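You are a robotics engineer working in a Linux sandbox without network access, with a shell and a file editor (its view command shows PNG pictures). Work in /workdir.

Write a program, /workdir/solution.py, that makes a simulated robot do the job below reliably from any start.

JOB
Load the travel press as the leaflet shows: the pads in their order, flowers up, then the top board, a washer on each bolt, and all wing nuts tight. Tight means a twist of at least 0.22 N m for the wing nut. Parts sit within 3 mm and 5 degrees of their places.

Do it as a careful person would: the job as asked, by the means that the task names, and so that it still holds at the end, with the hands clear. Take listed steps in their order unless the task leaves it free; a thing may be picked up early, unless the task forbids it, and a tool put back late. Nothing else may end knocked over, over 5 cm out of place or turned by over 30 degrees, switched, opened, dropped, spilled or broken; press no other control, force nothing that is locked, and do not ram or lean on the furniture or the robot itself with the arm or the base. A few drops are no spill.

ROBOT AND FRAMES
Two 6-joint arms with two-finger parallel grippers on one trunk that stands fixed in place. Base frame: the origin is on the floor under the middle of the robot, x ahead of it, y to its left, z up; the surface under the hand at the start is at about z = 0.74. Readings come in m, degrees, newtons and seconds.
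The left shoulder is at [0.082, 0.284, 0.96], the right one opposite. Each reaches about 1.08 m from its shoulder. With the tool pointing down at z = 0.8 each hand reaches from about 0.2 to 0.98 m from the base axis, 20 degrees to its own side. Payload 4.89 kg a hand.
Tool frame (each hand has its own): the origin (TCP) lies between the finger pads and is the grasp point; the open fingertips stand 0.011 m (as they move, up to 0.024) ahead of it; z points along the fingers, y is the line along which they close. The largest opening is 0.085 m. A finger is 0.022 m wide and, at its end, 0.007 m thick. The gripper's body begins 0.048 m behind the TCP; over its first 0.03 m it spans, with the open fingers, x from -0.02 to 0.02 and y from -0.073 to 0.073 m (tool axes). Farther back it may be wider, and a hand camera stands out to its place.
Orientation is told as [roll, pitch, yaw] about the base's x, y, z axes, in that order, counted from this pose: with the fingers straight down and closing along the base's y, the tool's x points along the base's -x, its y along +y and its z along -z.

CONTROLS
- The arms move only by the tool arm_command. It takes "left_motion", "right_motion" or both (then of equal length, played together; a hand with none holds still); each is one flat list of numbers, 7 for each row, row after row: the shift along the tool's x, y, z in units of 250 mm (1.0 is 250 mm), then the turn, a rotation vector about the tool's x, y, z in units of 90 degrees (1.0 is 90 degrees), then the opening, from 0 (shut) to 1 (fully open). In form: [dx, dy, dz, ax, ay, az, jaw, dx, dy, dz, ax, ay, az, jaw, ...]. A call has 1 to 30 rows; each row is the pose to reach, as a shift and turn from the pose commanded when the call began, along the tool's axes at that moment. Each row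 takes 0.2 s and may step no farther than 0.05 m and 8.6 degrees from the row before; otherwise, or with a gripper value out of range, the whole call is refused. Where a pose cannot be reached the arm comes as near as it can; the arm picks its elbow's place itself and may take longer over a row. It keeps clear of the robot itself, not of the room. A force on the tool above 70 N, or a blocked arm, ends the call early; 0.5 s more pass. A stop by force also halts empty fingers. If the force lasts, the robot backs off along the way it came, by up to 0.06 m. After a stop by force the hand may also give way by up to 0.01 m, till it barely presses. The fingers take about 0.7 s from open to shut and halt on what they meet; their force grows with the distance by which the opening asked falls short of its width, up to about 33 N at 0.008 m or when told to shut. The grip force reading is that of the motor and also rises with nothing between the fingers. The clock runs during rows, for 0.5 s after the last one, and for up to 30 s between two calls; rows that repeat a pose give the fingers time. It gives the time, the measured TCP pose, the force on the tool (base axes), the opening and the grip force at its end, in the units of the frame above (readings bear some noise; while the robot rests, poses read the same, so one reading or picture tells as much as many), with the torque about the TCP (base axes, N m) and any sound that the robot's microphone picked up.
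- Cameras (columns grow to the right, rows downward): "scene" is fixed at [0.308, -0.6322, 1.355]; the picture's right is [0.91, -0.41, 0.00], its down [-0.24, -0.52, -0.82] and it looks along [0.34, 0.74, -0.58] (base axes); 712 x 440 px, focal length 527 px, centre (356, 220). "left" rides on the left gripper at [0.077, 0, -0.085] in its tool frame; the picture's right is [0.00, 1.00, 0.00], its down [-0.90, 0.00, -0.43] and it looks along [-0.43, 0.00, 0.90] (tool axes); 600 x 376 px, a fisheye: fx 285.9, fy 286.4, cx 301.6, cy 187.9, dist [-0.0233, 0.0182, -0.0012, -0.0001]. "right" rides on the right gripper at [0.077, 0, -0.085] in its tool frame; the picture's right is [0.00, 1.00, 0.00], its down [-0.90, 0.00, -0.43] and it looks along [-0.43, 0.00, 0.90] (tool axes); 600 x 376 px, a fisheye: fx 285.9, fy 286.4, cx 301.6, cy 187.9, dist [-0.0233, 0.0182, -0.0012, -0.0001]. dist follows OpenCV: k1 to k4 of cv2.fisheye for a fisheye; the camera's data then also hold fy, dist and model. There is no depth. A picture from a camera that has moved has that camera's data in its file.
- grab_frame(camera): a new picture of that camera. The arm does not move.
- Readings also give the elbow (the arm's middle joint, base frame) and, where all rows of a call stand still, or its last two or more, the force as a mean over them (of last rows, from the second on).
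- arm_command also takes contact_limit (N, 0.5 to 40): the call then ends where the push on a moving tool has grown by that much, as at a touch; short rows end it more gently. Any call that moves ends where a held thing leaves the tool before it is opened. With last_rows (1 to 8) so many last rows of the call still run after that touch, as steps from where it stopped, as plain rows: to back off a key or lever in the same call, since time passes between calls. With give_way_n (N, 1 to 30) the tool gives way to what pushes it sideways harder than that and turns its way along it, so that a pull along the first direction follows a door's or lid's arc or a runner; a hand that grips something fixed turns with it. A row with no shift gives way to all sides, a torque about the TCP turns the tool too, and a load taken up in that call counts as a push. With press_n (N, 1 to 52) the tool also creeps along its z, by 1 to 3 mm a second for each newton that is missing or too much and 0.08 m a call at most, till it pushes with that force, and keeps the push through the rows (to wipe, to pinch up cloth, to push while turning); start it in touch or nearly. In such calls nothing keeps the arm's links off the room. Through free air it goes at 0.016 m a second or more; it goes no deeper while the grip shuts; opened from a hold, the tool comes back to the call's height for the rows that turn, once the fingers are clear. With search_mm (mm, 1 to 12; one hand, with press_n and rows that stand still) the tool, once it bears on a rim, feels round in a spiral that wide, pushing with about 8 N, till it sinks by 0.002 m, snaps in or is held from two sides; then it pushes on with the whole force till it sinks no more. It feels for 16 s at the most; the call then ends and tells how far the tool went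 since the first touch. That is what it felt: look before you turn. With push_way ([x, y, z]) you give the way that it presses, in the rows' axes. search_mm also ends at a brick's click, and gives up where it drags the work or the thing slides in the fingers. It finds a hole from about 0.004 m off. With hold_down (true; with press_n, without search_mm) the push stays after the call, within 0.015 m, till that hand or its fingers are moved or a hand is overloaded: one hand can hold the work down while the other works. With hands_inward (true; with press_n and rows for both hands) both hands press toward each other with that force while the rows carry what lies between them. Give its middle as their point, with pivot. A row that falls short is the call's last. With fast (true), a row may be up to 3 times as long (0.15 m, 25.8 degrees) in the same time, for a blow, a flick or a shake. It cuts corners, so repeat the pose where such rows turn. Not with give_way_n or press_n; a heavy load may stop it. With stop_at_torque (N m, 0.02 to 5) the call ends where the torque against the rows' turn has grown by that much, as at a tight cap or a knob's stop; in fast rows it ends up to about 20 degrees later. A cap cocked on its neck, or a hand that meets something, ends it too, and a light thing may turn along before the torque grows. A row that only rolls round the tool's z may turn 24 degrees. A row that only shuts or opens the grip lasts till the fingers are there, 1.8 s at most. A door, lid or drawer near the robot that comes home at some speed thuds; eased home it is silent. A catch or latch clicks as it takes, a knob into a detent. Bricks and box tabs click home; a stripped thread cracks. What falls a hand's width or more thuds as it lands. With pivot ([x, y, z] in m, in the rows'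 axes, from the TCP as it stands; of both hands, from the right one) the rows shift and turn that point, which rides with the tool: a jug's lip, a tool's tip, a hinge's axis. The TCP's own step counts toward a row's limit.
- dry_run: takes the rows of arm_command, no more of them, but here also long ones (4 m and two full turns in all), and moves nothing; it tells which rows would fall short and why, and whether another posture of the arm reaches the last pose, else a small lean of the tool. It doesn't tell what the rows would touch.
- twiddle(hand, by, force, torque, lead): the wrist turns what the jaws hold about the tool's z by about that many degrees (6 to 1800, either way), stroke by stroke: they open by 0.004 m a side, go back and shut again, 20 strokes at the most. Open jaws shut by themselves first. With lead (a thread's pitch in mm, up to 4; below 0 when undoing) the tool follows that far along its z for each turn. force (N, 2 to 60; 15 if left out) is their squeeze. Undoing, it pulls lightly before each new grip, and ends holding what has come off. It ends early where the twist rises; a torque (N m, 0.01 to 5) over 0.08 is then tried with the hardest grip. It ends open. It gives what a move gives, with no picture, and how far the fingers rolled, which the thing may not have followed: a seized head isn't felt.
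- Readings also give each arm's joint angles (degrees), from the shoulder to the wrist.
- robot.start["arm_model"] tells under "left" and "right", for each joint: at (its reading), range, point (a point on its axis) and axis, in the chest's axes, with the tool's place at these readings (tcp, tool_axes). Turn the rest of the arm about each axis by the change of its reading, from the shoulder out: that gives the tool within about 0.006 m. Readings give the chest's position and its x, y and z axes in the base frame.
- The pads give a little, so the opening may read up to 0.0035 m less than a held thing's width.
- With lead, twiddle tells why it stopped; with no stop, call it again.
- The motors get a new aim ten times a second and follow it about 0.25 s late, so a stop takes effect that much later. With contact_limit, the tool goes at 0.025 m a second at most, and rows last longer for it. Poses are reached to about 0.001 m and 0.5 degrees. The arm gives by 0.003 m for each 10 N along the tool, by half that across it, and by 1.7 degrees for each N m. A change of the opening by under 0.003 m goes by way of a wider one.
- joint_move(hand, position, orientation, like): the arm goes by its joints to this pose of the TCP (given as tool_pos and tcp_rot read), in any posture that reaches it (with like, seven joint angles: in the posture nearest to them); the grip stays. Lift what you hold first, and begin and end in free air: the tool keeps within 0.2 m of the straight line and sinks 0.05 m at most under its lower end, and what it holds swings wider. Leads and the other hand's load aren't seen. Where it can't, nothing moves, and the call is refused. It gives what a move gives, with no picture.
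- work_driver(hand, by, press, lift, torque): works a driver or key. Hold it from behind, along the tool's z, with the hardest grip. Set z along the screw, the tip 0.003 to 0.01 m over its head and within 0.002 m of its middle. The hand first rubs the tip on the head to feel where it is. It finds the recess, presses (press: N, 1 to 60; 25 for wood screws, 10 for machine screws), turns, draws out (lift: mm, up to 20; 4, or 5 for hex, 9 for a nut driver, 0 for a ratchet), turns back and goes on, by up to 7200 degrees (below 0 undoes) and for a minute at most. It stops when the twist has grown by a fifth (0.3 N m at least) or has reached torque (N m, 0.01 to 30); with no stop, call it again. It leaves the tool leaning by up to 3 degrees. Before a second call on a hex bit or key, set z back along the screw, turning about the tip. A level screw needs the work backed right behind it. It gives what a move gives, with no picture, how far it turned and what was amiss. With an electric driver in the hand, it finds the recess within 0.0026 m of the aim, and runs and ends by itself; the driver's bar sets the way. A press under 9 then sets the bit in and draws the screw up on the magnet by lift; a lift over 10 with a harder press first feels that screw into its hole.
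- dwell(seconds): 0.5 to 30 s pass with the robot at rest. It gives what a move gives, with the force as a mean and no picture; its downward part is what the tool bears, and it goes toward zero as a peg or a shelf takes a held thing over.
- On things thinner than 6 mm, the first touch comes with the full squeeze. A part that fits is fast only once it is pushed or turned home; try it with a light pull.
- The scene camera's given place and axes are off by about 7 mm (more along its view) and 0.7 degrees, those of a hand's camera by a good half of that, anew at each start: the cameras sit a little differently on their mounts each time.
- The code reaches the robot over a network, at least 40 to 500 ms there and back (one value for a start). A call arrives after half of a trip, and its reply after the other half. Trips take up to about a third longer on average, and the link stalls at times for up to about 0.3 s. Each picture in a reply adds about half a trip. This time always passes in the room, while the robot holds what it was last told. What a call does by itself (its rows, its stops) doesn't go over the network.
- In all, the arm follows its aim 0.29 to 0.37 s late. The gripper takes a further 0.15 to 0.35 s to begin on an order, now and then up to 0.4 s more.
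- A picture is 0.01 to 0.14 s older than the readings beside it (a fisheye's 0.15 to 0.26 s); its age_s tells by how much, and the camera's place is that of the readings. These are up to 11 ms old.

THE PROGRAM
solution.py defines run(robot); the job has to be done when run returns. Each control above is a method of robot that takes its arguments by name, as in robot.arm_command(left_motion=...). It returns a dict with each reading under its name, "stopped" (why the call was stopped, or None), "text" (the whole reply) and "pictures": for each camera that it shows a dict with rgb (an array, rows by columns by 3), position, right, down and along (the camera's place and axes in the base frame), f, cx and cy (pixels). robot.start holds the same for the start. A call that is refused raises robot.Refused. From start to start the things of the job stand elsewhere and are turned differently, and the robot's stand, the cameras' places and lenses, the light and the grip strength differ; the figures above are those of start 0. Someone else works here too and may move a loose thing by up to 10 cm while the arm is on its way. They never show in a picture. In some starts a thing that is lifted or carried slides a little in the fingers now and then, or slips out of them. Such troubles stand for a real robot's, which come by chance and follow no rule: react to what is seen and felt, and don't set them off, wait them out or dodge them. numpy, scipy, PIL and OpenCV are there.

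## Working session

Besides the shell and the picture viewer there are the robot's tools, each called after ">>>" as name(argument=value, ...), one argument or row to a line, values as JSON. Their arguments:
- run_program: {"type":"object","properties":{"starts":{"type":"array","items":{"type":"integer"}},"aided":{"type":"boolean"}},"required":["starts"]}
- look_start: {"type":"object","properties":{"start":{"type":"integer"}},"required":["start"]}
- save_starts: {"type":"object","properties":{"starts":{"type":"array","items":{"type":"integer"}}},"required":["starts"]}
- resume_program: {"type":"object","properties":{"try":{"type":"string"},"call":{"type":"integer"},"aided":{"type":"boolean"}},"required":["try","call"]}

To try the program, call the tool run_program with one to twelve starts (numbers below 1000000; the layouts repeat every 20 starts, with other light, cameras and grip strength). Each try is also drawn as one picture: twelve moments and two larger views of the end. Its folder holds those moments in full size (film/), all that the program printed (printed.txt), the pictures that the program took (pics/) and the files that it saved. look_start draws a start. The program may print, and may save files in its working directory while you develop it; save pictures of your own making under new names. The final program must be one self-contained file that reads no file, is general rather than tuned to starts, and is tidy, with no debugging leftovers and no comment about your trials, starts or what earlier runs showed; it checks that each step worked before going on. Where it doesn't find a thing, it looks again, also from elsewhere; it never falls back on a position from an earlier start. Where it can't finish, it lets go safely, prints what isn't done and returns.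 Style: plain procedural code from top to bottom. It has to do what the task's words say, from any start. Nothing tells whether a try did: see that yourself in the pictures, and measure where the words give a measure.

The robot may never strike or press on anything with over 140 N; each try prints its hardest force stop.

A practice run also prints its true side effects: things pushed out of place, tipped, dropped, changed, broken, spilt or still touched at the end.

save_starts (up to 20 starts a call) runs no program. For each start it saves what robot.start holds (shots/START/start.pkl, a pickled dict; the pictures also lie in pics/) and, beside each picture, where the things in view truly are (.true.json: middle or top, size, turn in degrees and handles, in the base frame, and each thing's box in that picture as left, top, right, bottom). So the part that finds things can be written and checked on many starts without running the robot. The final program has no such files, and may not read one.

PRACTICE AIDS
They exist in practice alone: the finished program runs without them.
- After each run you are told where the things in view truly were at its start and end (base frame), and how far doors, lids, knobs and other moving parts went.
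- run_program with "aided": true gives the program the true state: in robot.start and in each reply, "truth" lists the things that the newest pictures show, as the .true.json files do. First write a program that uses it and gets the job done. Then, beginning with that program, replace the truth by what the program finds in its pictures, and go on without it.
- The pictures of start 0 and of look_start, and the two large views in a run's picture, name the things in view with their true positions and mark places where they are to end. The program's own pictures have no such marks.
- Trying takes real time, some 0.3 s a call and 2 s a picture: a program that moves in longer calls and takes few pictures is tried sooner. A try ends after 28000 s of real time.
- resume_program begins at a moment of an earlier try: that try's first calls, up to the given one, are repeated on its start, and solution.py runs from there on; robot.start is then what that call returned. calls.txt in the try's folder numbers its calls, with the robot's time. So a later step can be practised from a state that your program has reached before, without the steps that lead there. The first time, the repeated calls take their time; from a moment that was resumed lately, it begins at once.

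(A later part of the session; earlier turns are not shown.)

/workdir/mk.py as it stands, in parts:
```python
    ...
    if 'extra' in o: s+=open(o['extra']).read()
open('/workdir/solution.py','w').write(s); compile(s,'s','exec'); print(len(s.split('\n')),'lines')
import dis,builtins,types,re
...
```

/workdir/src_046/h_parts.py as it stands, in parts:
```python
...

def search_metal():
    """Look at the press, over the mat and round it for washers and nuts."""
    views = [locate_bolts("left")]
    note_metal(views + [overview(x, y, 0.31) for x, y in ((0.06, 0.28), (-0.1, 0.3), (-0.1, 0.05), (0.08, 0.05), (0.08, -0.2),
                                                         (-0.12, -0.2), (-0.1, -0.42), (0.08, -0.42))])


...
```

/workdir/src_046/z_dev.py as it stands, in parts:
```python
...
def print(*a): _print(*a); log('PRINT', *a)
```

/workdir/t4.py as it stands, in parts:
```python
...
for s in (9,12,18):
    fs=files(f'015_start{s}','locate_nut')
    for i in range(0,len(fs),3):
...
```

```bash
cd /workdir && cat src/f_survey.py src/y_run.py
```

```text
# ---------------------------------------------------------------- taking stock

def locate_mat():
    views = [make_view(call("grab_frame", camera="scene")["pictures"]["scene"])]
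    views += [make_view(shot, name) for name, shot in rig["robot"].start["pictures"].items() if name in SIDE]
    for hand, y in (("right", -0.1), ("left", 0.3), ("right", -0.45), (None, None)):
        kit["mat"], share = find_mat(views)
        if share > 0.3:
            kit["press"] = kit["mat"].copy()
            return
        if hand:
            travel(hand, (np.array([0.5, y, kit["level"] + 0.34]), DOWN), OPEN)
            views.append(picture(hand))
    raise Mishap("the mat is not in sight")


def overview(x, y, height=0.34, turn=0, hands=None):
    spot = outer(flat(kit["mat"]), [x, y, 0])
    return look_near(hands or hands_for(spot), spot, height, facing=kit["mat"][2] + turn, lean=15)


def best_sighting(views, name, heights):
    """The place and the height at which a pad or board shows best in any of the pictures; or None."""
    found = [(seen[1], seen[0], height) for view in views for height in heights
             for seen in [see_sheet(view, name, [*view["pose"][0][:2], kit["mat"][2]], height, 0.25)] if seen]
    return max(found, key=lambda each: each[0])[1:] if found else None


def calibrate(hand, views, sheets):
    """Find how the camera sits on the hand, such that the sheets lie in one place in all its pictures."""
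    edges = {(id(view), name): sheet_edges(name, *sheets[name], view["pose"][0]) for view in views for name in sheets
             if length(sheets[name][0][:2] - view["pose"][0][:2]) < 1.1 * (view["pose"][0][2] - kit["level"])}

    def model(numbers, view):
        correct(view, numbers)
        return joined([widened(view, placed(flat(place, sheets[name][1]), edges[id(view), name]), numbers[6])
                       for name, place in zip(sheets, numbers[7:].reshape(-1, 3)) if (id(view), name) in edges])

    guess = np.concatenate([arms[hand]["lens"], [0.001]] + [place for place, _ in sheets.values()])
    doubt = [0.005] * 3 + [0.5] * 3 + [0.003] + [0.01, 0.01, 3] * len(sheets)
    numbers, share = fit(views, [brightness(view["image"]) for view in views], model, guess, doubt, (14, 9, 5, 3, 2))
    if share < 0.6:
        raise Mishap(f"the pictures of the {hand} camera do not agree")
    arms[hand]["lens"] = numbers[:6]
    for view in views:
        correct(view, numbers)
    sheets.update({name: (place, sheets[name][1]) for name, place in zip(sheets, numbers[7:].reshape(-1, 3))})


def note_metal(views):
    """Note where loose washers and nuts seem to lie, the clearest first."""
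    def clearest(found, least, taken):
        spots = []
        for score, spot in sorted(found, key=lambda each: -each[0]):
            if score > least and off_mat(spot) < 0.14 and all(length((spot - other)[:2]) > 0.022 for other in spots + taken):
                spots.append(spot)
        return spots

    def rims(view, height):
        under = flat([*view["pose"][0][:2], 0], height)[0]
        return rings(view, under, 0.7 * (view["pose"][0][2] - under[2]), 10)

    kit.update(washers=[], nuts=[])
    low = [(score, spot) for view in views for height in (STRIP_HEIGHT + 0.001, -0.002) for score, spot in rims(view, height)
           if free_ground(view, spot)]
    high = [(score, spot) for view in views if "top" in kit["laid"] for score, spot in rims(view, PRESS_HEIGHT)
            if kit["stack"] in floors(spot, 0)]
    washers = clearest(low + high, 0.63, [bolt_top(corner) for corner in kit["washered"]])
    kit.update(washers=washers, nuts=clearest([each for view in views for each in metal_spots(view)], 0.33, washers))


def survey():
    """Find the parts and calibrate both hand cameras on them."""
    kit.update(sheets={}, stands={}, strips=[], washers=[], nuts=[], stack=BASE_THICK,
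               laid=[], washered=[], started=[], turns=[], twists={}, tried=[], blocked=[], lain=[])
    locate_mat()
    views = []
    for hand in sorted(SIDE, key=lambda hand: -abs(measured(hand)[0][1] - kit["mat"][1])):
        side = SIDE[hand]
        for x, y, height in ((-0.08, 0.36, 0.34), (0.05, 0.3, 0.32), (-0.08, 0.16, 0.33), (0.06, 0.1, 0.32), (-0.02, 0.06, 0.2)):
            views.append(overview(x, side * y, height, 0, [hand]))
        for turn in (-75, 75):
            views.append(overview(-0.02, side * 0.08, 0.24, side * turn - kit["mat"][2], [hand]))
    heights = dict({name: [STAND_HEIGHT + PAD_THICK, PAD_THICK] for name in PAD_ORDER}, base=[BASE_THICK], top=[TOP_THICK])
    wide = [view for view in views if view["pose"][0][2] > kit["level"] + 0.3]
    sheets = {name: best_sighting(wide, name, heights[name][:1]) or best_sighting(views, name, heights[name])
              for name in heights}
    if not all(sheets.values()):
        raise Mishap("not in sight: " + ", ".join(name for name in sheets if not sheets[name]))
    for hand in SIDE:
        calibrate(hand, [view for view in views if view["hand"] == hand], sheets)
    rim = tuple(part[oblong(*MAT_HALF, 0.01)[0][:, 0] < 0.14] for part in oblong(*MAT_HALF, 0.01))
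    kit["mat"], _ = fit(wide, [400 * greenness(view["image"]) for view in wide], lambda n, view: placed(flat(n), rim),
                        find_mat(wide)[0], [0.01, 0.01, 1], (10, 5, 3))
    kit["press"], kit["sheets"] = sheets.pop("base")[0], sheets
    kit["square"] = kit["press"][2]
    kit["stands"] = {name: place for name, (place, height) in sheets.items() if height > STAND_HEIGHT}
    note_metal(wide)
    kit["strips"] = list(kit["washers"])


def see_bolts(view, place):
    """The place of the bolts that stand out of the top board, told by their washers where they have one."""
    edges = []
    for corner in CORNERS:
        end = np.array([*np.multiply(corner, BOLT_SPAN), BOLT_HEIGHT])
        if corner in kit["washered"]:
            edges.append(placed((end + UP * (PRESS_HEIGHT + 0.001 - BOLT_HEIGHT), np.eye(3)), circle(WASHER_RADIUS, 60)))
        else:
            edges.append(placed((end, np.eye(3)), bolt_edges(unit(inner(flat(place), view["pose"][0]) - end))))
    numbers, share = fit([view], [view["image"]], lambda n, view: placed(flat(n, n[3]), joined(edges)),
                         [*place, 0], [0.001, 0.001, 0.6, 0.001], (3, 2, 1.5))
    return numbers[:3] if share > 0.4 else place


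def see_press(view):
    """Note the place of the press, if it shows with the layer on top that it should have by now."""
    name = (["base"] + kit["laid"])[-1]
    if name in PAD_ORDER:
        seen = see_sheet(view, "base", kit["press"], BASE_THICK, 0.12, (name, kit["stack"]))
    else:
        seen = see_sheet(view, name, kit["press"], kit["stack"], 0.12)
    if seen:
        kit["press"] = see_bolts(view, seen[0]) if name == "top" else seen[0]
    return bool(seen)


def locate_press(hands, avoid=(), height=0.25, facing=None):
    """Look at the press from right above, and give that picture."""
    facing = -SIDE[hands[0]] * 60 if facing is None else facing
    for more in (0, 0.08, 0, 0.03):
        before = kit["press"]
        view = look_near(hands, before, height + more, facing=facing, lean=14, avoid=avoid)
        if see_press(view) and length(kit["press"][:2] - before[:2]) < 0.02:
            return view
    raise Mishap("the press does not look as it should")


def search_sheet(name):
    """The pose of a pad or the top board that has fallen anywhere on the mat, and a picture of it."""
    mat = flat(kit["mat"])
    last = inner(mat, [*kit["sheets"][name][0][:2], kit["level"]])
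    for y in sorted(np.arange(-3, 4) * 0.21 + last[1], key=lambda y: abs(y - 0.9 * last[1])):
        if abs(y) < MAT_HALF[1] + 0.05:
            views = look_round(outer(mat, [0, y, 0]), 0.3)
            spots = [np.array([x, y + aside, 0]) for x in np.arange(-0.175, 0.15, 0.07) for aside in (0, 0.07, -0.07)]
            for spot in sorted(spots, key=lambda spot: length(spot - last)):
                face = see_fallen(views, name, outer(mat, spot))
                if face:
                    highest = face[0][2] - kit["level"] + BOARD_HALF * length(face[1][:2, 2])
                    kit["sheets"][name] = np.array([*face[0][:2], bearing(face[1][:, 0])]), highest
                    return face, views[1]
    raise Mishap("it is not in sight")


def locate_sheet(name):
    """The pose of the face of a loose pad or the top board, from right above or else by a search."""
    for _ in range(2):
        before = kit["sheets"][name][0]
        view = look_down(before)
        found = best_sighting([view], name, [TOP_THICK] if name == "top" else [STAND_HEIGHT + PAD_THICK, PAD_THICK])
        kit["sheets"][name] = found or kit["sheets"][name]
        if length(kit["sheets"][name][0][:2] - before[:2]) < 0.03:
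            break
    face, view = (flat(*found), view) if found else search_sheet(name)
    return by_handle(view, face) if name == "top" else face


# ---------------------------------------------------------------- the job

def let_go(hand):
    """Put back what a hand holds, or else set it down, and draw the hand up."""
    way, bracing = arms[hand]["way back"], arms[hand]["bracing"]
    arms[hand].update({"way back": [], "bracing": False})
    if bracing:
        play(hand, rows_along(hand, way, 0.004))
    elif arms[hand]["load"] and way:
        travel(hand, raised(way[0], 0.02), height=0.21)
        sink(hand, 0.02, 0.003)
        arms[hand]["load"] = None
        play(hand, rows_along(hand, way[1:], 0.006))
    elif arms[hand]["load"]:
        sink(hand, arms[hand]["pose"][0][2] - kit["level"], 0.005)
        release(hand)
    if arms[hand]["pose"][0][2] < kit["level"] + 0.13:
        move(hand, flat([*arms[hand]["pose"][0][:2], 0], 0.135)[0], step=0.02)


def withdraw(hand):
    let_go(hand)
    if gap_between(arms[hand]["pose"], rest_pose(hand)) > 0.02:
        travel(hand, rest_pose(hand), OPEN)


def attempt(step, *arguments, tries=6):
    """Do a step, and after a mishap do it anew. Gives the last mishap if it never worked."""
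    for _ in range(tries):
        try:
            step(*arguments)
            return None
        except (Mishap, ValueError, LookupError, cv2.error) as mishap:
            reason = str(mishap)
            print(step.__name__, *arguments, "-", reason)
        for way_out, hand in itertools.product((let_go, withdraw), [*SIDE, *SIDE]):
            try:
                way_out(hand)
            except Mishap as mishap:
                print("letting go -", mishap)
        if step in (lay_washer, start_nut):
            kit.update(washers=[], nuts=[])
    return reason


def run(robot):
    rig.update(robot.start, robot=robot)
    kit["level"] = TABLE_ABOUT + MAT_THICK
    for hand in SIDE:
        arms[hand] = {"pose": measured(hand), "jaw": OPEN, "doubt": np.zeros(3), "lens": np.zeros(6),
                      "load": None, "way back": [], "bracing": False}
    steps = [("the survey", survey)] + [(f"the {name} pad", lay_pad, name) for name in PAD_ORDER]
    steps += [("the top board", lay_top)]
    for part, step in (("washer", lay_washer), ("nut", start_nut)):
        steps += [(f"{part} {number + 1}", step, corner) for number, corner in enumerate(CORNERS)]
    steps += [("tightening", tighten_nuts)]
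    for number, (_, *step) in enumerate(steps):
        reason = attempt(*step)
        if reason:
            print(f"Not done ({reason}):", ", ".join(each[0] for each in steps[number:]))
            break
    else:
        print("The press is loaded. Its nuts bore", ", ".join(f"{twist:.2f}" for twist in kit["twists"].values()), "N m.")
    for hand in SIDE:
        attempt(withdraw, hand)
```

View /workdir/runs/046_start413/film.png

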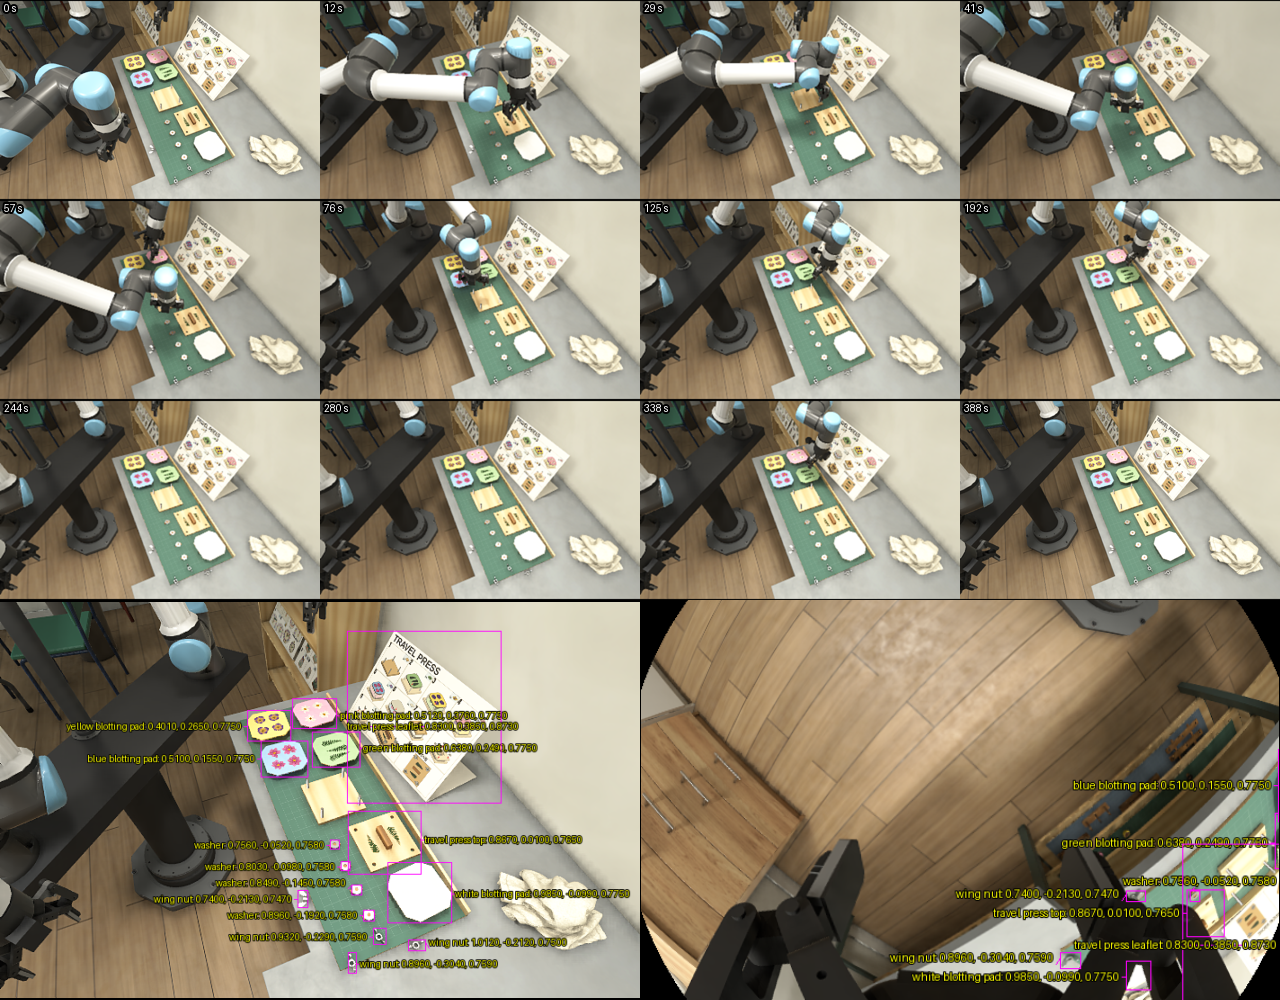

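View /workdir/runs/046_start418/film.png

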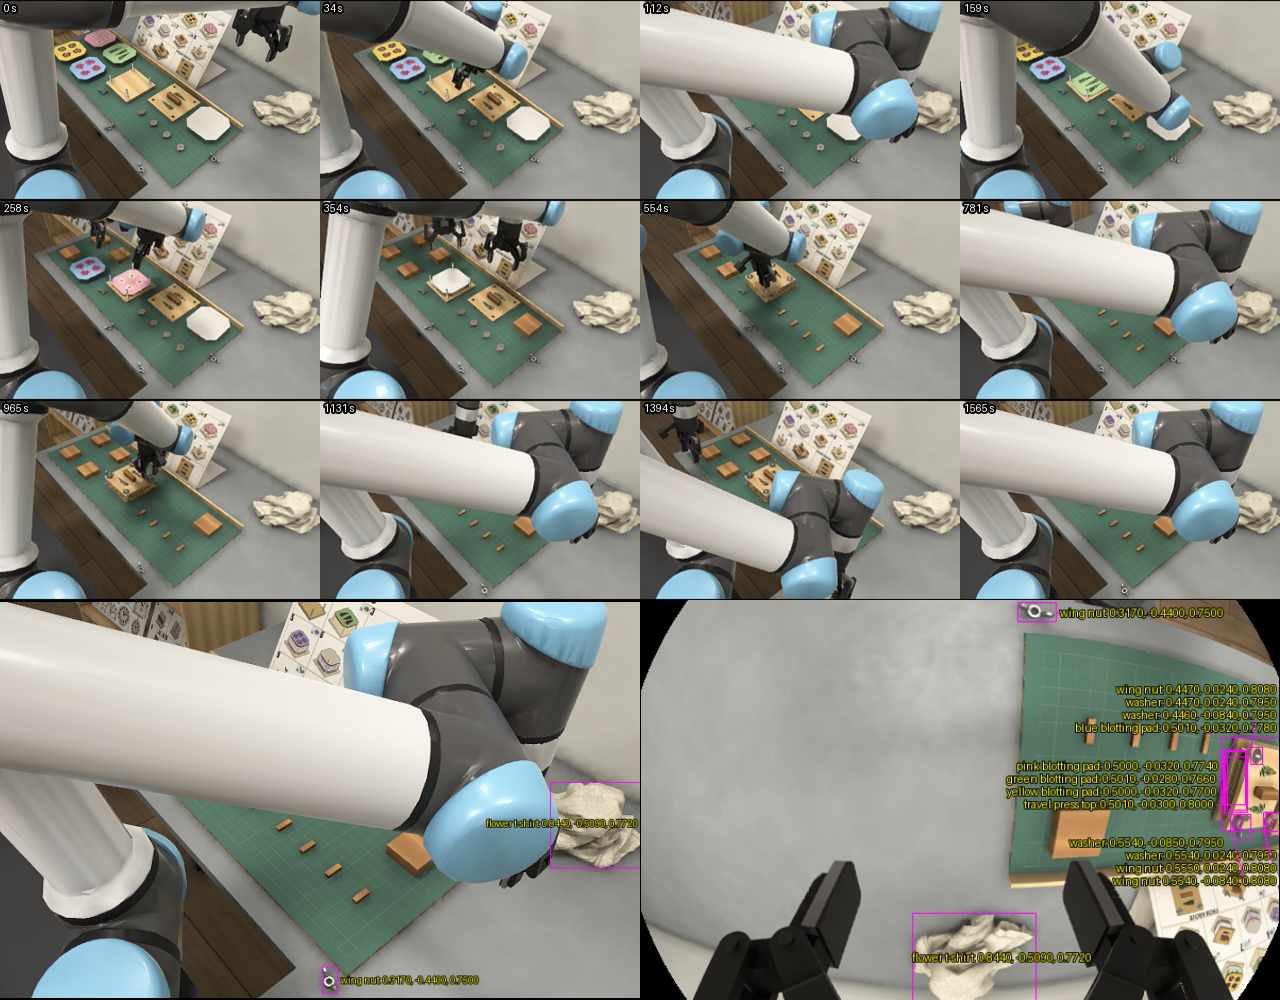

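```bash
cd /workdir && for n in $(ls runs | cut -c1-3 | uniq | tail -22); do echo $n $(ls -d runs/${n}_* | wc -l) $(for d in runs/${n}_*; do stat -c %z $d/film.png | cut -c12-16; done | sort -u | tr '\n' ' ') $(for d in runs/${n}_*; do tail -1 $d/calls.txt | cut -d' ' -f2; done | tr '\n' ' '); done; sed -n 59,138p runs/046_start413/calls.txt | tr '\n' ';'; echo; ls runs/046_start413/pics/*.png | xargs -n1 basename | tr '\n' ' '; echo;  ls runs/046_start418/pics/*.png | xargs -n1 basename | tail -90 | tr '\n' ' '; cat pm.py; cat off.py; cat n1.py
```

```text
025 5 03:24 03:25 03:27 133.4 99.0
026 5 03:30 03:32 03:35 03:37 132.9 187.7 216.0 398.4 141.6
027 1 04:18 1708.1
028 4 04:24 04:28 308.0 305.9 576.8 239.7
029 4 04:38 04:39 04:41 386.3 329.3 231.6 231.6
030 12 05:30 05:56 06:00 06:02 06:03 06:08 06:12 06:15 06:21 2120.8 2145.7 2121.6 1845.9 1758.6 1948.2 2123.6 2007.0 1400.8 1949.0 2066.1 1772.3
031 2 06:32 06:33 319.9 192.8
032 1 06:54 927.1
033 1 07:09 1275.0
034 2 07:11 07:13 71.7 135.1
035 1 07:24 1036.3
036 1 07:41 1453.5
037 12 08:30 08:34 08:38 08:39 08:41 08:42 08:46 08:48 08:51 08:58 1792.2 1829.9 1550.5 1739.8 2214.3 1625.9 1983.5 1733.5 2055.7 2069.3 1798.7 1629.8
038 12 10:03 10:04 10:05 10:07 10:10 10:13 10:15 10:19 10:23 10:31 1709.3 1860.5 1603.1 2414.8 1602.0 2117.4 2171.7 1806.9 2507.9 2347.1 1808.6 2181.2
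039 6 10:42 10:43 180.9 189.5 87.1 180.3 201.8 208.9
040 1 11:01 908.2
041 1 11:06 767.9
042 12 12:05 12:06 12:09 12:10 12:12 12:16 12:17 12:18 12:19 1623.7 1926.3 1664.7 2027.3 1731.9 1819.3 2581.2 2077.5 1818.1 1889.7 2026.2 2025.8
043 5 12:22 12:27 214.1 200.8 188.9
044 2 12:28
045 2 12:29 44.0 57.4
046 12 12:48 13:14 13:28 13:30 13:32 13:34 13:35 13:38 13:41 13:46 13:48 1547.7 1782.2 1739.4 1751.9 1962.5 2357.6 1816.6 1697.7 387.7 1555.1 1565.4 1992.5
59 116.2 s dry_run;60 120.6 s arm_command;61 121.9 s dwell;62 122.2 s grab_frame;63 125.2 s dry_run;64 127.6 s arm_command;65 128.9 s dwell;66 129.2 s grab_frame;67 158.5 s dry_run;68 158.8 s dry_run;69 161.6 s arm_command;70 164.5 s arm_command;71 167.7 s arm_command;72 169.6 s arm_command;73 169.9 s dry_run;74 172.7 s arm_command;75 174.0 s dwell;76 174.3 s grab_frame;77 192.3 s dry_run;78 196.4 s arm_command;79 198.6 s arm_command;80 200.4 s arm_command;81 201.8 s arm_command;82 203.7 s arm_command;83 206.9 s arm_command;84 207.2 s dry_run;85 210.8 s arm_command;86 212.1 s dwell;87 212.4 s grab_frame;88 229.5 s dry_run;89 233.5 s arm_command;90 235.7 s arm_command;91 237.5 s arm_command;92 238.9 s arm_command;93 240.8 s arm_command;94 244.0 s arm_command;95 244.4 s dry_run;96 248.0 s arm_command;97 249.3 s dwell;98 249.6 s grab_frame;99 265.1 s dry_run;100 269.2 s arm_command;101 271.4 s arm_command;102 273.2 s arm_command;103 274.5 s arm_command;104 276.5 s arm_command;105 279.7 s arm_command;106 280.0 s dry_run;107 283.6 s arm_command;108 284.9 s dwell;109 285.2 s grab_frame;110 301.0 s dry_run;111 305.1 s arm_command;112 307.3 s arm_command;113 309.1 s arm_command;114 310.5 s arm_command;115 312.4 s arm_command;116 315.6 s arm_command;117 315.9 s dry_run;118 319.5 s arm_command;119 320.8 s dwell;120 321.1 s grab_frame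;121 337.9 s dry_run;122 342.0 s arm_command;123 344.1 s arm_command;124 346.1 s arm_command;125 347.4 s arm_command;126 349.4 s arm_command;127 352.6 s arm_command;128 352.9 s dry_run;129 356.5 s arm_command;130 357.8 s dwell;131 358.1 s grab_frame;132 373.2 s dry_run;133 377.2 s arm_command;134 379.4 s arm_command;135 381.1 s arm_command;136 382.5 s arm_command;137 384.4 s arm_command;138 387.7 s arm_command;
000_left.png 000_right.png 000_scene.png 001_scene.png 006_right.png 011_right.png 016_right.png 021_right.png 026_right.png 031_right.png 036_right.png 041_left.png 046_left.png 050_left.png 055_left.png 062_left.png 067_left.png 072_left.png 077_left.png 082_left.png 094_left.png 107_left.png 120_left.png 133_left.png 146_left.png 159_left.png 
590_right.png 594_right.png 604_right.png 631_right.png 635_right.png 639_right.png 643_right.png 647_right.png 651_left.png 655_left.png 659_left.png 664_left.png 668_left.png 672_right.png 676_right.png 680_right.png 684_right.png 688_right.png 692_right.png 696_right.png 704_left.png 708_left.png 712_left.png 716_left.png 720_left.png 724_right.png 728_right.png 732_right.png 736_right.png 740_right.png 744_right.png 748_right.png 753_left.png 757_left.png 761_left.png 769_left.png 773_left.png 777_left.png 781_left.png 785_left.png 789_right.png 793_right.png 797_right.png 802_right.png 806_right.png 810_right.png 814_right.png 821_left.png 825_left.png 829_left.png 833_left.png 837_left.png 841_right.png 845_right.png 850_right.png 854_right.png 858_right.png 862_right.png 866_right.png 870_left.png 874_left.png 878_left.png 882_left.png 886_left.png 890_left.png 899_left.png 903_left.png 907_left.png 911_left.png 915_left.png 919_right.png 923_right.png 927_right.png 931_right.png 935_right.png 939_right.png 943_right.png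 951_left.png 955_left.png 959_left.png 963_left.png 967_left.png 971_right.png 975_right.png 979_right.png 983_right.png 987_right.png 991_right.png 995_right.png 999_left.png import cv2,numpy as np,glob,sys
d=sys.argv[1]; ns=[int(a) for a in sys.argv[2:]]
al=sorted(glob.glob(f'runs/{d}/pics/*.png'),key=lambda f:int(f.split('/')[-1].split('_')[0]))[3:]
fs=[al[i-1] for i in ns]; print(fs)
ims=[cv2.imread(f) for f in fs]
for f,im in zip(fs,ims): cv2.putText(im,f.split('/')[-1],(5,20),0,0.7,(0,0,255),2)
ims+=[0*ims[0]]*(-len(ims)%3)
cv2.imwrite('v/pm.png',np.vstack([np.hstack(ims[i:i+3]) for i in range(0,len(ims),3)]))
# offline harness
import glob,pickle,time,sys
src=''.join(open(f).read() for f in sorted(glob.glob('/workdir/src/[a-y]_*.py')))
exec(compile(src,'sol','exec'))
np.set_printoptions(precision=2,suppress=True,linewidth=200)
kit.update(level=.749,started=[],blocked=[])
for h in SIDE: arms[h]=dict(lens=np.zeros(6),doubt=np.zeros(3),jaw=OPEN)
def files(run,tag): return sorted(glob.glob(f'/workdir/runs/{run}/s*_{tag}.pkl'))
def V(f):
    d=pickle.load(open(f,'rb')); rig.update(d['r'])
    if 'kit' in d: kit.update(d['kit']); arms.update(d['arms'])
    else:
        for h in SIDE: arms[h]['pose']=measured(h)
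    v=make_view(d['pic'],d['cam'] if d['cam']!='scene' else None); v['truth']=d['truth']; v['file']=f; v['tool']=measured(d['cam']) if d['cam']!='scene' else None; return v
def TP(v,name): return [np.array([*t['centre'][:2],t['yaw']+90]) for t in v['truth'] if name in t['name']]
def mm(e,per=90): return np.array([e[0]*1000,e[1]*1000,wrap(e[2],per)])
def draw(v,outlines,centre=None,half=100,out=400,image=None):
    P=[project(v,o[0]) for o in outlines]
    c=P[0].mean(0) if centre is None else project(v,centre); s=out/2/half
    im=cv2.warpAffine(np.clip(v['image'] if image is None else image,0,255).astype(np.uint8),np.array([[s,0,out/2-s*c[0]],[0,s,out/2-s*c[1]]]),(out,out),flags=cv2.INTER_CUBIC)
    if im.ndim==2: im=cv2.cvtColor(im,cv2.COLOR_GRAY2RGB)
    for p,col in zip(P,[(255,0,0),(0,255,255),(255,255,0),(255,0,255)]*9):
        for q in p: cv2.circle(im,tuple(np.round((q-c)*s+out/2).astype(int).tolist()),1,col,-1)
    return im
def sheet(ims,cols,name='v/a.png',labels=None):
    ims=[np.ascontiguousarray(i) for i in ims]
    for i,l in zip(ims,labels or []): cv2.putText(i,str(l),(2,11),0,.38,(255,255,0),1)
    while len(ims)%cols: ims.append(ims[0]*0)
    cv2.imwrite(name,np.vstack([np.hstack(ims[i:i+cols]) for i in range(0,len(ims),cols)])[...,::-1])
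exec(open('off.py').read())
def setup(run,press_off=(.006,.006,-8),started=3):
    v=V(sorted(glob.glob(f'runs/{run}/s*.pkl'))[-1])
    kit.update(started=list(CORNERS[:started]),sheets={},washers=[],nuts=[],stack=PRESS_HEIGHT,blocked=[])
    kit['press']=kit['mat']+press_off
    return vtail: cannot open 'runs/025_start3/calls.txt' for reading: No such file or directory
tail: cannot open 'runs/025_start44/calls.txt' for reading: No such file or directory
tail: cannot open 'runs/025_start6/calls.txt' for reading: No such file or directory
tail: cannot open 'runs/043_start311/calls.txt' for reading: No such file or directory
tail: cannot open 'runs/043_start318/calls.txt' for reading: No such file or directory
tail: cannot open 'runs/044_start311/calls.txt' for reading: No such file or directory
tail: cannot open 'runs/044_start318/calls.txt' for reading: No such file or directory
```

```bash
cd /workdir && grep -n "^def " src/h_parts.py src/d_find.py src/e_room.py | tr '\n' ' '; python - <<'E'
import re
s=open('solution.py').read()
for f in ['metal_spots','free_ground','off_mat','see_nut','search_metal','find_nut','next_part','locate_nut','floors','sink','move','look_round']:
    m=re.search(r'^def %s\(.*?(?=^def |^# ---)'%f,s,re.S|re.M)
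    if m: print(m.group(0))
i=s.find('no more')
print(s[i-2500:i+300])
E
```

```text
src/h_parts.py:3:def upright(point, yaw): src/h_parts.py:7:def strain(hand, pose): src/h_parts.py:12:def first_allowed(choices): src/h_parts.py:20:def come_down(hand, pose, jaw, to_floor=False): src/h_parts.py:35:def pick_up(hand, pose, jaw, width, to_floor=False): src/h_parts.py:45:def hover(hand, pose): src/h_parts.py:53:def seat(hand, aim, depth, enough, spacing, pecks=12, twist=0): src/h_parts.py:76:def hop(hand, point): src/h_parts.py:82:def measure_top(hand, within): src/h_parts.py:97:def fit_top(face): src/h_parts.py:128:def lay_top(): src/h_parts.py:135:def locate_bolts(hand): src/h_parts.py:139:def feel_bolt(hand, corner, yaw, shape, within, thickness): src/h_parts.py:158:def search_metal(): src/h_parts.py:165:def locate_part(kind, see, least): src/h_parts.py:180:def grip_at(point, yaw, lean, low, width): src/h_parts.py:189:def floor_under(pose): src/h_parts.py:194:def free_spots(hand): src/h_parts.py:205:def put_aside(kind, part, choices, jaw, width=None, to_floor=False): src/h_parts.py:216:def tip_washer(washer): src/h_parts.py:239:def rack_washer(washer): src/h_parts.py:256:def take_washer(corner): src/h_parts.py:276:def check_washer(hand, corner): src/h_parts.py:292:def lay_washer(corner): src/h_parts.py:301:def stand_nut(nut): src/h_parts.py:345:def take_anew(hand, width): src/h_parts.py:357:def take_nut(): src/h_parts.py:372:def screw_on(corner): src/h_parts.py:387:def see_nut_on_bolt(hand, corner): src/h_parts.py:398:def start_nut(corner): src/h_parts.py:404:def brace_press(hand): src/h_parts.py:430:def fingertips(pose): src/h_parts.py:434:def square_press(hand, corner): src/h_parts.py:442:def feels_tight(hand): src/h_parts.py:453:def tighten_nut(corner): src/h_parts.py:481:def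 tighten_nuts(): src/d_find.py:3:def find_mat(views, step=0.005): src/d_find.py:21:def find_sheets(view, outline, plane, half, count, step=0.002): src/d_find.py:32:def sheet_name(view, face, pad): src/d_find.py:54:def sheet_edges(name, place, height, eye): src/d_find.py:61:def widened(view, outline, blur): src/d_find.py:67:def see_sheet(view, name, about, height, half, cover=None): src/d_find.py:86:def by_handle(view, face): src/d_find.py:94:def round_edges(toward, radius, hole, height): src/d_find.py:108:def washer_edges(toward): src/d_find.py:113:def nut_edges(toward): src/d_find.py:132:def match_shape(views, shape, rots, about, half, step=0.0007, count=1): src/d_find.py:149:def fit_shape(views, shape, pose, doubt, reaches=(3, 2, 1.5)): src/d_find.py:161:def see_shape(views, shape, about, guesses): src/d_find.py:171:def see_fallen(views, name, about): src/d_find.py:185:def see_nut(views, about): src/d_find.py:194:def metal_spots(view, count=14, step=0.0015): src/d_find.py:208:def see_washer(views, about): src/d_find.py:214:def rings(view, about, half, count=1): src/d_find.py:220:def bolt_edges(toward): src/e_room.py:3:def bolt_top(corner): src/e_room.py:7:def blocks(): src/e_room.py:27:def off_mat(points): src/e_room.py:32:def ground(points): src/e_room.py:36:def floors(point, reach=0.02): src/e_room.py:44:def gaps_to_room(points): src/e_room.py:50:def gaps_to_things(points, but=()): src/e_room.py:60:def free_ground(view, points): src/e_room.py:67:def clearance(hand, pose, jaw, but=()): src/e_room.py:81:def hands_for(point): src/e_room.py:86:def camera_poses(hand, spot, height, facing, lean, avoid): src/e_room.py:96:def picture(hand): src/e_room.py:101:def look(hands, spot, height, facing=None, lean=0, avoid=()): src/e_room.py:113:def look_near(hands, spot, height, **options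): src/e_room.py:124:def look_down(place): src/e_room.py:130:def look_round(spot, distance, floor=0.0): def metal_spots(view, count=14, step=0.0015):
    """Points on the table or the mat where something small, grey and jagged shows."""
    under = flat([*view["pose"][0][:2], 0], 0.004)
    half = 0.8 * (view["pose"][0][2] - under[0][2])
    slope, points = slopes(view, under, (half, half), step, view["image"].min(axis=-1))
    values, _, _ = plan(view, under, (half, half), step)
    gaudy = (np.ptp(values, axis=-1) > 0.25 * values.max(axis=-1)) & (values[..., 0] > values[..., 1])
    grain = slope ** 2 / (np.abs(slope) ** 2 + 60) * (cv2.dilate(np.uint8(gaudy), np.ones((5, 5))) == 0)
    size, real, imaginary = (cv2.GaussianBlur(np.float32(part(grain)), (0, 0), 0.008 / step)
                             for part in (np.abs, np.real, np.imag))
    jagged = (size - np.hypot(real, imaginary)) * cv2.resize(np.float32(free_ground(view, points[::4, ::4])), size.shape)
    return [(score, points[cell]) for score, _, cell in peaks([jagged], count, 0.028 / step) if score > 0.02]



def free_ground(view, points):
    """Where points lie near the mat with no known thing on them or in the way of the camera."""
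    rays = unit(view["pose"][0] - points)
    hidden = [gaps_to_things(points + rays * way, ("strip",)) < 0.003 for way in np.arange(0, 0.08, 0.008)]
    return ~np.any(hidden, axis=0) & (off_mat(points) < 0.14) & (gaps_to_room(points) > 0.05)



def off_mat(points):
    """How far outside the mat points lie."""
    return (np.abs(inner(flat(kit["mat"]), points)[..., :2]) - MAT_HALF).max(axis=-1)



def see_nut(views, about):
    standing = [rz(yaw) for yaw in range(0, 180, 4)]
    leaning = [rz(yaw) @ lean for yaw in range(0, 360, 10) for lean in (rx(20), rx(42), ry(25), ry(48))]
    lying = [rz(yaw) @ ry(92) @ rz(roll) for yaw in range(0, 360, 10) for roll in (-17, 17)]
    toppled = [rz(yaw) @ ry(118) for yaw in range(0, 360, 8)]
    ways = [(standing, NUT_HEIGHT / 2), (leaning, 0.0125), (lying, 0.0072), (toppled, 0.006)]
    return see_shape(views, nut_edges, about, [(rots, floor + height) for floor in floors(about) for rots, height in ways])



def search_metal():
    """Look at the press, over the mat and round it for washers and nuts."""
    views = [locate_bolts("left")]
    note_metal(views + [overview(x, y, 0.31) for x, y in ((0.06, 0.28), (-0.1, 0.3), (-0.1, 0.05), (0.08, 0.05), (0.08, -0.2),
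                                                         (-0.12, -0.2), (-0.1, -0.42), (0.08, -0.42))])



def floors(point, reach=0.02):
    """The heights of the surfaces on which a small part near a point may lie."""
    point = flat([*point[:2], 0])[0]
    tops = [high for name, place, half, _, high in blocks() if name in ("press", "stand")
            and (np.abs(inner(flat(place), point)[:2]) - half).max() < reach]
    return tops + [0.0] * bool(off_mat(point) < reach) + [-MAT_THICK] * bool(off_mat(point) > -reach)



def sink(hand, depth, step=0.002, limit=3):
    """Go down till something is touched, and tell whether it was."""
    return shift(hand, -UP * depth, step=step, contact_limit=limit)



def move(hand, position=None, rot=None, jaw=None, step=0.045, turn=8.3, **options):
    return play(hand, rows_along(hand, [(position, rot, jaw)], step, turn), **options)



def look_round(spot, distance, floor=0.0):
    """Three pictures, from different places, of a spot on a surface of some height."""
    height = floor + distance
    views = [look_near(hands_for(spot), spot, height + 0.01, facing=kit["mat"][2], lean=10)]
    hand, eye = views[0]["hand"], views[0]["pose"][0]
    facing = bearing(-arms[hand]["pose"][1][:, 0])
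    return views + [look_near([hand], eye + rz(facing) @ [-1, side, 0] * 0.37 * distance, height, facing=facing, lean=10)
                    for side in (1, -1)]



8, 0.005, 0.0006)
    sink(hand, 0.022, 0.003, 6)
    if measured(hand)[0][2] > aim()[0][2] - (BOLT_HEIGHT - kit["stack"]) + 0.004:
        play(hand, [(*arms[hand]["pose"], 0.0)] * 10, press_n=8)
    release(hand, 0.02)
    shift(hand, UP * 0.04)


def lay_top():
    face = locate_sheet("top")
    if not in_press(face, TOP_THICK):
        fit_top(face)
    check_layer("top", TOP_THICK)


def locate_bolts(hand):
    return locate_press([hand, OTHER[hand]], height=0.22, facing=kit["press"][2])


def feel_bolt(hand, corner, yaw, shape, within, thickness):
    """The TCP's position at which a held washer or nut is right over a bolt and just touches it.

    The part may have slid in the fingers. A touch of its rim on the bolt tells its height, and the camera the rest.
    """
    rot = upright(within, yaw)[1]
    aim = bolt_top(corner) + UP * thickness / 2 - rot @ within
    hover(hand, (aim + rot[:, 1] * 0.0065 + UP * 0.005, rot))
    if not sink(hand, 0.012, 0.0012):
        raise Mishap("the bolt is not where it was seen")
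    view, tool = picture(hand), measured(hand)
    expected = outer(tool, within + [0, 0, tool[0][2] - aim[2]])
    _, pose = match_shape([view], shape, [tool[1] @ ry(tilt) @ DOWN for tilt in (0, 6, -6)], expected, 0.006, 0.0003)[0]
    slid = inner((expected, tool[1]), pose[0])
    aim = np.array([*aim[:2], tool[0][2]]) - rot[:, 0] * slid[0] * (abs(slid[0]) > 0.0008 and abs(slid[1]) < 0.001)
    hop(hand, aim)
    return aim


def search_metal():
    """Look at the press, over the mat and round it for washers and nuts."""
    views = [locate_bolts("left")]
    note_metal(views + [overview(x, y, 0.31) for x, y in ((0.06, 0.28), (-0.1, 0.3), (-0.1, 0.05), (0.08, 0.05), (0.08, -0.2),
                                                         (-0.12, -0.2), (-0.1, -0.42), (0.08, -0.42))])


def locate_part(kind, see, least):
    """Find the next loose washer or nut, strike it from the list, and give its pose."""
    for search in (False, True):
        if search:
            search_metal()
        others = [spot for other in ("washers", "nuts") if other != kind and search for spot in kit[other]]
        for about in kit[kind] + others:
            score, pose = see(look_round(about, 0.16, max(floors(about))), about)
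            for each in ("washers", "nuts") if score > least else (kind,):
                kit[each] = [spot for spot in kit[each] if spot is not about]
            if score > least:
                return pose
    raise Mishap(f"no more {kind} are in sight")


def grip_at(point, yaw, lean, low, width):
    """The tool pose whose fingers shut round a point, with their lowest corner at a height."""
    rot = rz(yaw) @ ry(lean) @ DOWN
    sine, cosine = abs(np.sin(np.radians(lean))), np.cos(np.radians(lean))
    inset = np.cli
```

```bash
cd /workdir && cat src/e_room.py; head -60 src/a_head.py
```

```text
# ---------------------------------------------------------------- room to move and to look

def bolt_top(corner):
    return outer(flat(kit["press"], BOLT_HEIGHT), [BOLT_SPAN * corner[0], BOLT_SPAN * corner[1], 0])


def blocks():
    """What stands on the mat, as (name, place, half sizes, lowest, highest)."""
    yaw, press = kit["mat"][2], kit["press"]
    rail = outer(flat(kit["mat"]), [MAT_HALF[0] - RAIL_HALF, 0, 0])
    found = [("rail", (*rail[:2], yaw), (RAIL_HALF, MAT_HALF[1]), -1, STAND_HEIGHT),
             ("press", press, (BOARD_HALF,) * 2, -1, kit["stack"])]
    found += [("bolt", (*bolt_top(corner)[:2], press[2]), (BOLT_RADIUS,) * 2, -1, BOLT_HEIGHT) for corner in CORNERS]
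    found += [("wings", (*bolt_top(corner)[:2], press[2]), (NUT_SPAN / 2,) * 2, PRESS_HEIGHT + 0.01, BOLT_HEIGHT + 0.014)
              for corner in kit["started"]]
    found += [("stand", place, (STAND_HALF,) * 2, -1, STAND_HEIGHT) for place in kit["stands"].values()]
    found += [("strip", (*spot[:2], yaw), (0.017, 0.006), -1, STRIP_HEIGHT) for spot in kit["strips"]]
    found += [("washer", (*spot[:2], yaw), (WASHER_RADIUS,) * 2, -1, 0.01) for spot in kit["washers"]]
    found += [("nut", (*spot[:2], yaw), (0.015, 0.015), -1, ground(spot) + NUT_HEIGHT) for spot in kit["nuts"]]
    for name, (place, height) in kit["sheets"].items():
        found.append((name, place, (BOARD_HALF if name == "top" else PAD_HALF,) * 2, -1, height))
        if name == "top":
            found.append(("handle", place, HANDLE_HALF, height, height + HANDLE_HEIGHT))
    return found


def off_mat(points):
    """How far outside the mat points lie."""
    return (np.abs(inner(flat(kit["mat"]), points)[..., :2]) - MAT_HALF).max(axis=-1)


def ground(points):
    return np.where(off_mat(points) < 0.002, 0, -MAT_THICK)


def floors(point, reach=0.02):
    """The heights of the surfaces on which a small part near a point may lie."""
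    point = flat([*point[:2], 0])[0]
    tops = [high for name, place, half, _, high in blocks() if name in ("press", "stand")
            and (np.abs(inner(flat(place), point)[:2]) - half).max() < reach]
    return tops + [0.0] * bool(off_mat(point) < reach) + [-MAT_THICK] * bool(off_mat(point) > -reach)


def gaps_to_room(points):
    """How far points are from the leaflet that leans back behind the mat, and from the furniture beyond its far corners."""
    x, y, z = np.moveaxis(inner(flat(kit["mat"]), points), -1, 0)
    return np.minimum(MAT_HALF[0] + 0.065 + 0.45 * z - x, np.maximum(MAT_HALF[0] + 0.02 - x, MAT_HALF[1] + 0.2 - np.abs(y)))


def gaps_to_things(points, but=()):
    """How far points are from the things on the mat and round it."""
    gaps = gaps_to_room(points)
    for name, place, half, low, high in blocks():
        if name not in but:
            middle = flat(place, (low + high) / 2)
            gaps = np.minimum(gaps, (np.abs(inner(middle, points)) - [*half, (high - low) / 2]).max(axis=-1))
    return gaps


def free_ground(view, points):
    """Where points lie near the mat with no known thing on them or in the way of the camera."""
    rays = unit(view["pose"][0] - points)
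    hidden = [gaps_to_things(points + rays * way, ("strip",)) < 0.003 for way in np.arange(0, 0.08, 0.008)]
    return ~np.any(hidden, axis=0) & (off_mat(points) < 0.14) & (gaps_to_room(points) > 0.05)


def clearance(hand, pose, jaw, but=()):
    """The least gap between an arm and the things; below zero if it is out of reach, in the ground or was blocked twice."""
    alike = [other for other in kit["blocked"]
             if length(other[0] - pose[0]) < 0.01 and np.abs(np.diag(other[1].T @ pose[1])).min() > 0.98]
    if len(alike) > 1 or not reachable(hand, pose):
        return -1.0
    fingers, balls = outer(pose, np.concatenate(gripper_pieces(jaw))), arm_points(hand, pose)[4:12]
    points = np.concatenate([fingers, balls])
    radius = 0.06 * (np.arange(len(points)) >= len(fingers))
    if (points[:, 2] - radius < kit["level"] + ground(points)).any():
        return -1.0
    return (gaps_to_things(points, but) - radius).min()


def hands_for(point):
    """Both hands, the nearer one first."""
    return sorted(SIDE, key=lambda hand: -SIDE[hand] * inner(flat(kit["mat"]), [*point[:2], 0])[1])


def camera_poses(hand, spot, height, facing, lean, avoid):
    """Tool poses that bring a hand's camera to a height over a spot, the handiest first."""
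    others = list(avoid) + [arms[OTHER[hand]]["pose"]] * busy(OTHER[hand])
    for more, turn in sorted(itertools.product((0, 20, 35), range(-160, 181, 20)), key=lambda c: 4 * c[0] + abs(c[1])):
        rot = rz(facing + turn) @ ry(max(lean, more)) @ DOWN
        pose = flat([*spot[:2], 0], height)[0] - rot @ LENS, rot
        if clearance(hand, pose, OPEN) > 0.015 and all(hands_apart(hand, pose, other) > 0.15 for other in others):
            yield pose


def picture(hand):
    call("dwell", seconds=0.5)
    return make_view(call("grab_frame", camera=hand)["pictures"][hand], hand)


def look(hands, spot, height, facing=None, lean=0, avoid=()):
    """A picture from a height over a spot, by the first of the hands that gets there; or None."""
    for hand in hands:
        now = bearing(-arms[hand]["pose"][1][:, 0])
        for pose in itertools.islice(camera_poses(hand, spot, height, now if facing is None else facing, lean, avoid), 6):
            jaw = None if arms[hand]["load"] else OPEN
            if allowed(hand, way_to(hand, pose, jaw)):
                travel(hand, pose, jaw)
                return picture(hand)
    return None


def look_near(hands, spot, height, **options):
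    """Like look, but from farther aside and higher up if need be."""
    view = look(hands, spot, height, **options)
    for back, turn in itertools.product((0.04, 0.08, 0.13, 0.2), (0, 70, -70)):
        facing = bearing(spot[:2] - shoulder(hands[0])[:2]) - SIDE[hands[0]] * turn
        view = view or look(hands, spot[:2] - rz(facing)[:2, 0] * back, height + 0.4 * back, **dict(options, facing=facing))
    if not view:
        raise Mishap("no camera gets near enough")
    return view


def look_down(place):
    """A picture of a pad or a board from right above."""
    hands = hands_for(place)
    return look_near(hands, place, 0.25, facing=-SIDE[hands[0]] * 20, lean=15)


def look_round(spot, distance, floor=0.0):
    """Three pictures, from different places, of a spot on a surface of some height."""
    height = floor + distance
    views = [look_near(hands_for(spot), spot, height + 0.01, facing=kit["mat"][2], lean=10)]
    hand, eye = views[0]["hand"], views[0]["pose"][0]
    facing = bearing(-arms[hand]["pose"][1][:, 0])
    return views + [look_near([hand], eye + rz(facing) @ [-1, side, 0] * 0.37 * distance, height, facing=facing, lean=10)
                    for side in (1, -1)]


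"""Load the travel press: five pads, the top board, four washers, four tight wing nuts.

Lengths are in metres and angles in degrees. A pose is (position, rotation matrix) in the
base frame; a place is (x, y, yaw) of a thing that lies flat.
"""
import itertools

import cv2
import numpy as np
from scipy.optimize import least_squares
from scipy.spatial.transform import Rotation

# The kit, and the order of the pads on its leaflet.
PAD_ORDER = ["green", "yellow", "pink", "blue", "white"]
MAT_HALF, MAT_THICK, RAIL_HALF = (0.16, 0.42), 0.009, 0.005
STAND_HALF, STAND_HEIGHT = 0.036, 0.024
PAD_HALF, PAD_SIDE, PAD_THICK = 0.062, 0.0385, 0.004
BOARD_HALF, BASE_THICK, TOP_THICK = 0.07, 0.015, 0.01
HANDLE_HALF, HANDLE_HEIGHT = (0.008, 0.031), 0.022
BOLT_SPAN, BOLT_RADIUS, BOLT_HEIGHT = 0.054, 0.004, 0.056
WASHER_RADIUS, WASHER_HOLE, WASHER_THICK, STRIP_HEIGHT = 0.012, 0.0042, 0.002, 0.008
WASHER_JAW = 2 * WASHER_RADIUS + 0.012
NUT_SPAN, NUT_HEIGHT, NUT_HOLE, PITCH = 0.039, 0.02, 0.0045, 0.00125
BOSS_RADIUS, BOSS_HEIGHT, WING_HALF = 0.0076, 0.009, 0.0019
BOSS_FLAT = 22  # the angle between the wings and a pair of flats on the nut's boss
WING = np.array([(7, 1.5), (12, 4), (19.3, 12.5), (19.3, 17.5), (15.5, 20), (11, 18.5), (6.5, 9)]) / 1000
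PRESS_HEIGHT = BASE_THICK + len(PAD_ORDER) * PAD_THICK + TOP_THICK
TIGHT = 0.36  # N m at the wrist: the 0.22 asked for, and a margin for the noise of its reading
CORNERS = [(1, 1), (-1, 1), (1, -1), (-1, -1)]

# The robot.
SIDE = {"left": 1, "right": -1}
OTHER = {"left": "right", "right": "left"}
TABLE_ABOUT = 0.74
UPPER_ARM, FOREARM = 0.425, 0.392
OPEN = 0.085
LENS = np.array([0.077, 0.0, -0.085])
DOWN = np.diag([-1.0, 1.0, -1.0])
UP = np.array([0.0, 0.0, 1.0])

rig = {}   # the robot and its newest readings
arms = {}  # for each hand: the commanded pose and opening, and its camera's correction
kit = {}   # where the things were last seen


class Mishap(Exception):
    """A step did not work."""


# ---------------------------------------------------------------- geometry

def turned(vector):
    return cv2.Rodrigues(np.radians(np.asarray(vector, float)))[0]


def rx(angle):
    return turned([angle, 0, 0])


def ry(angle):
```

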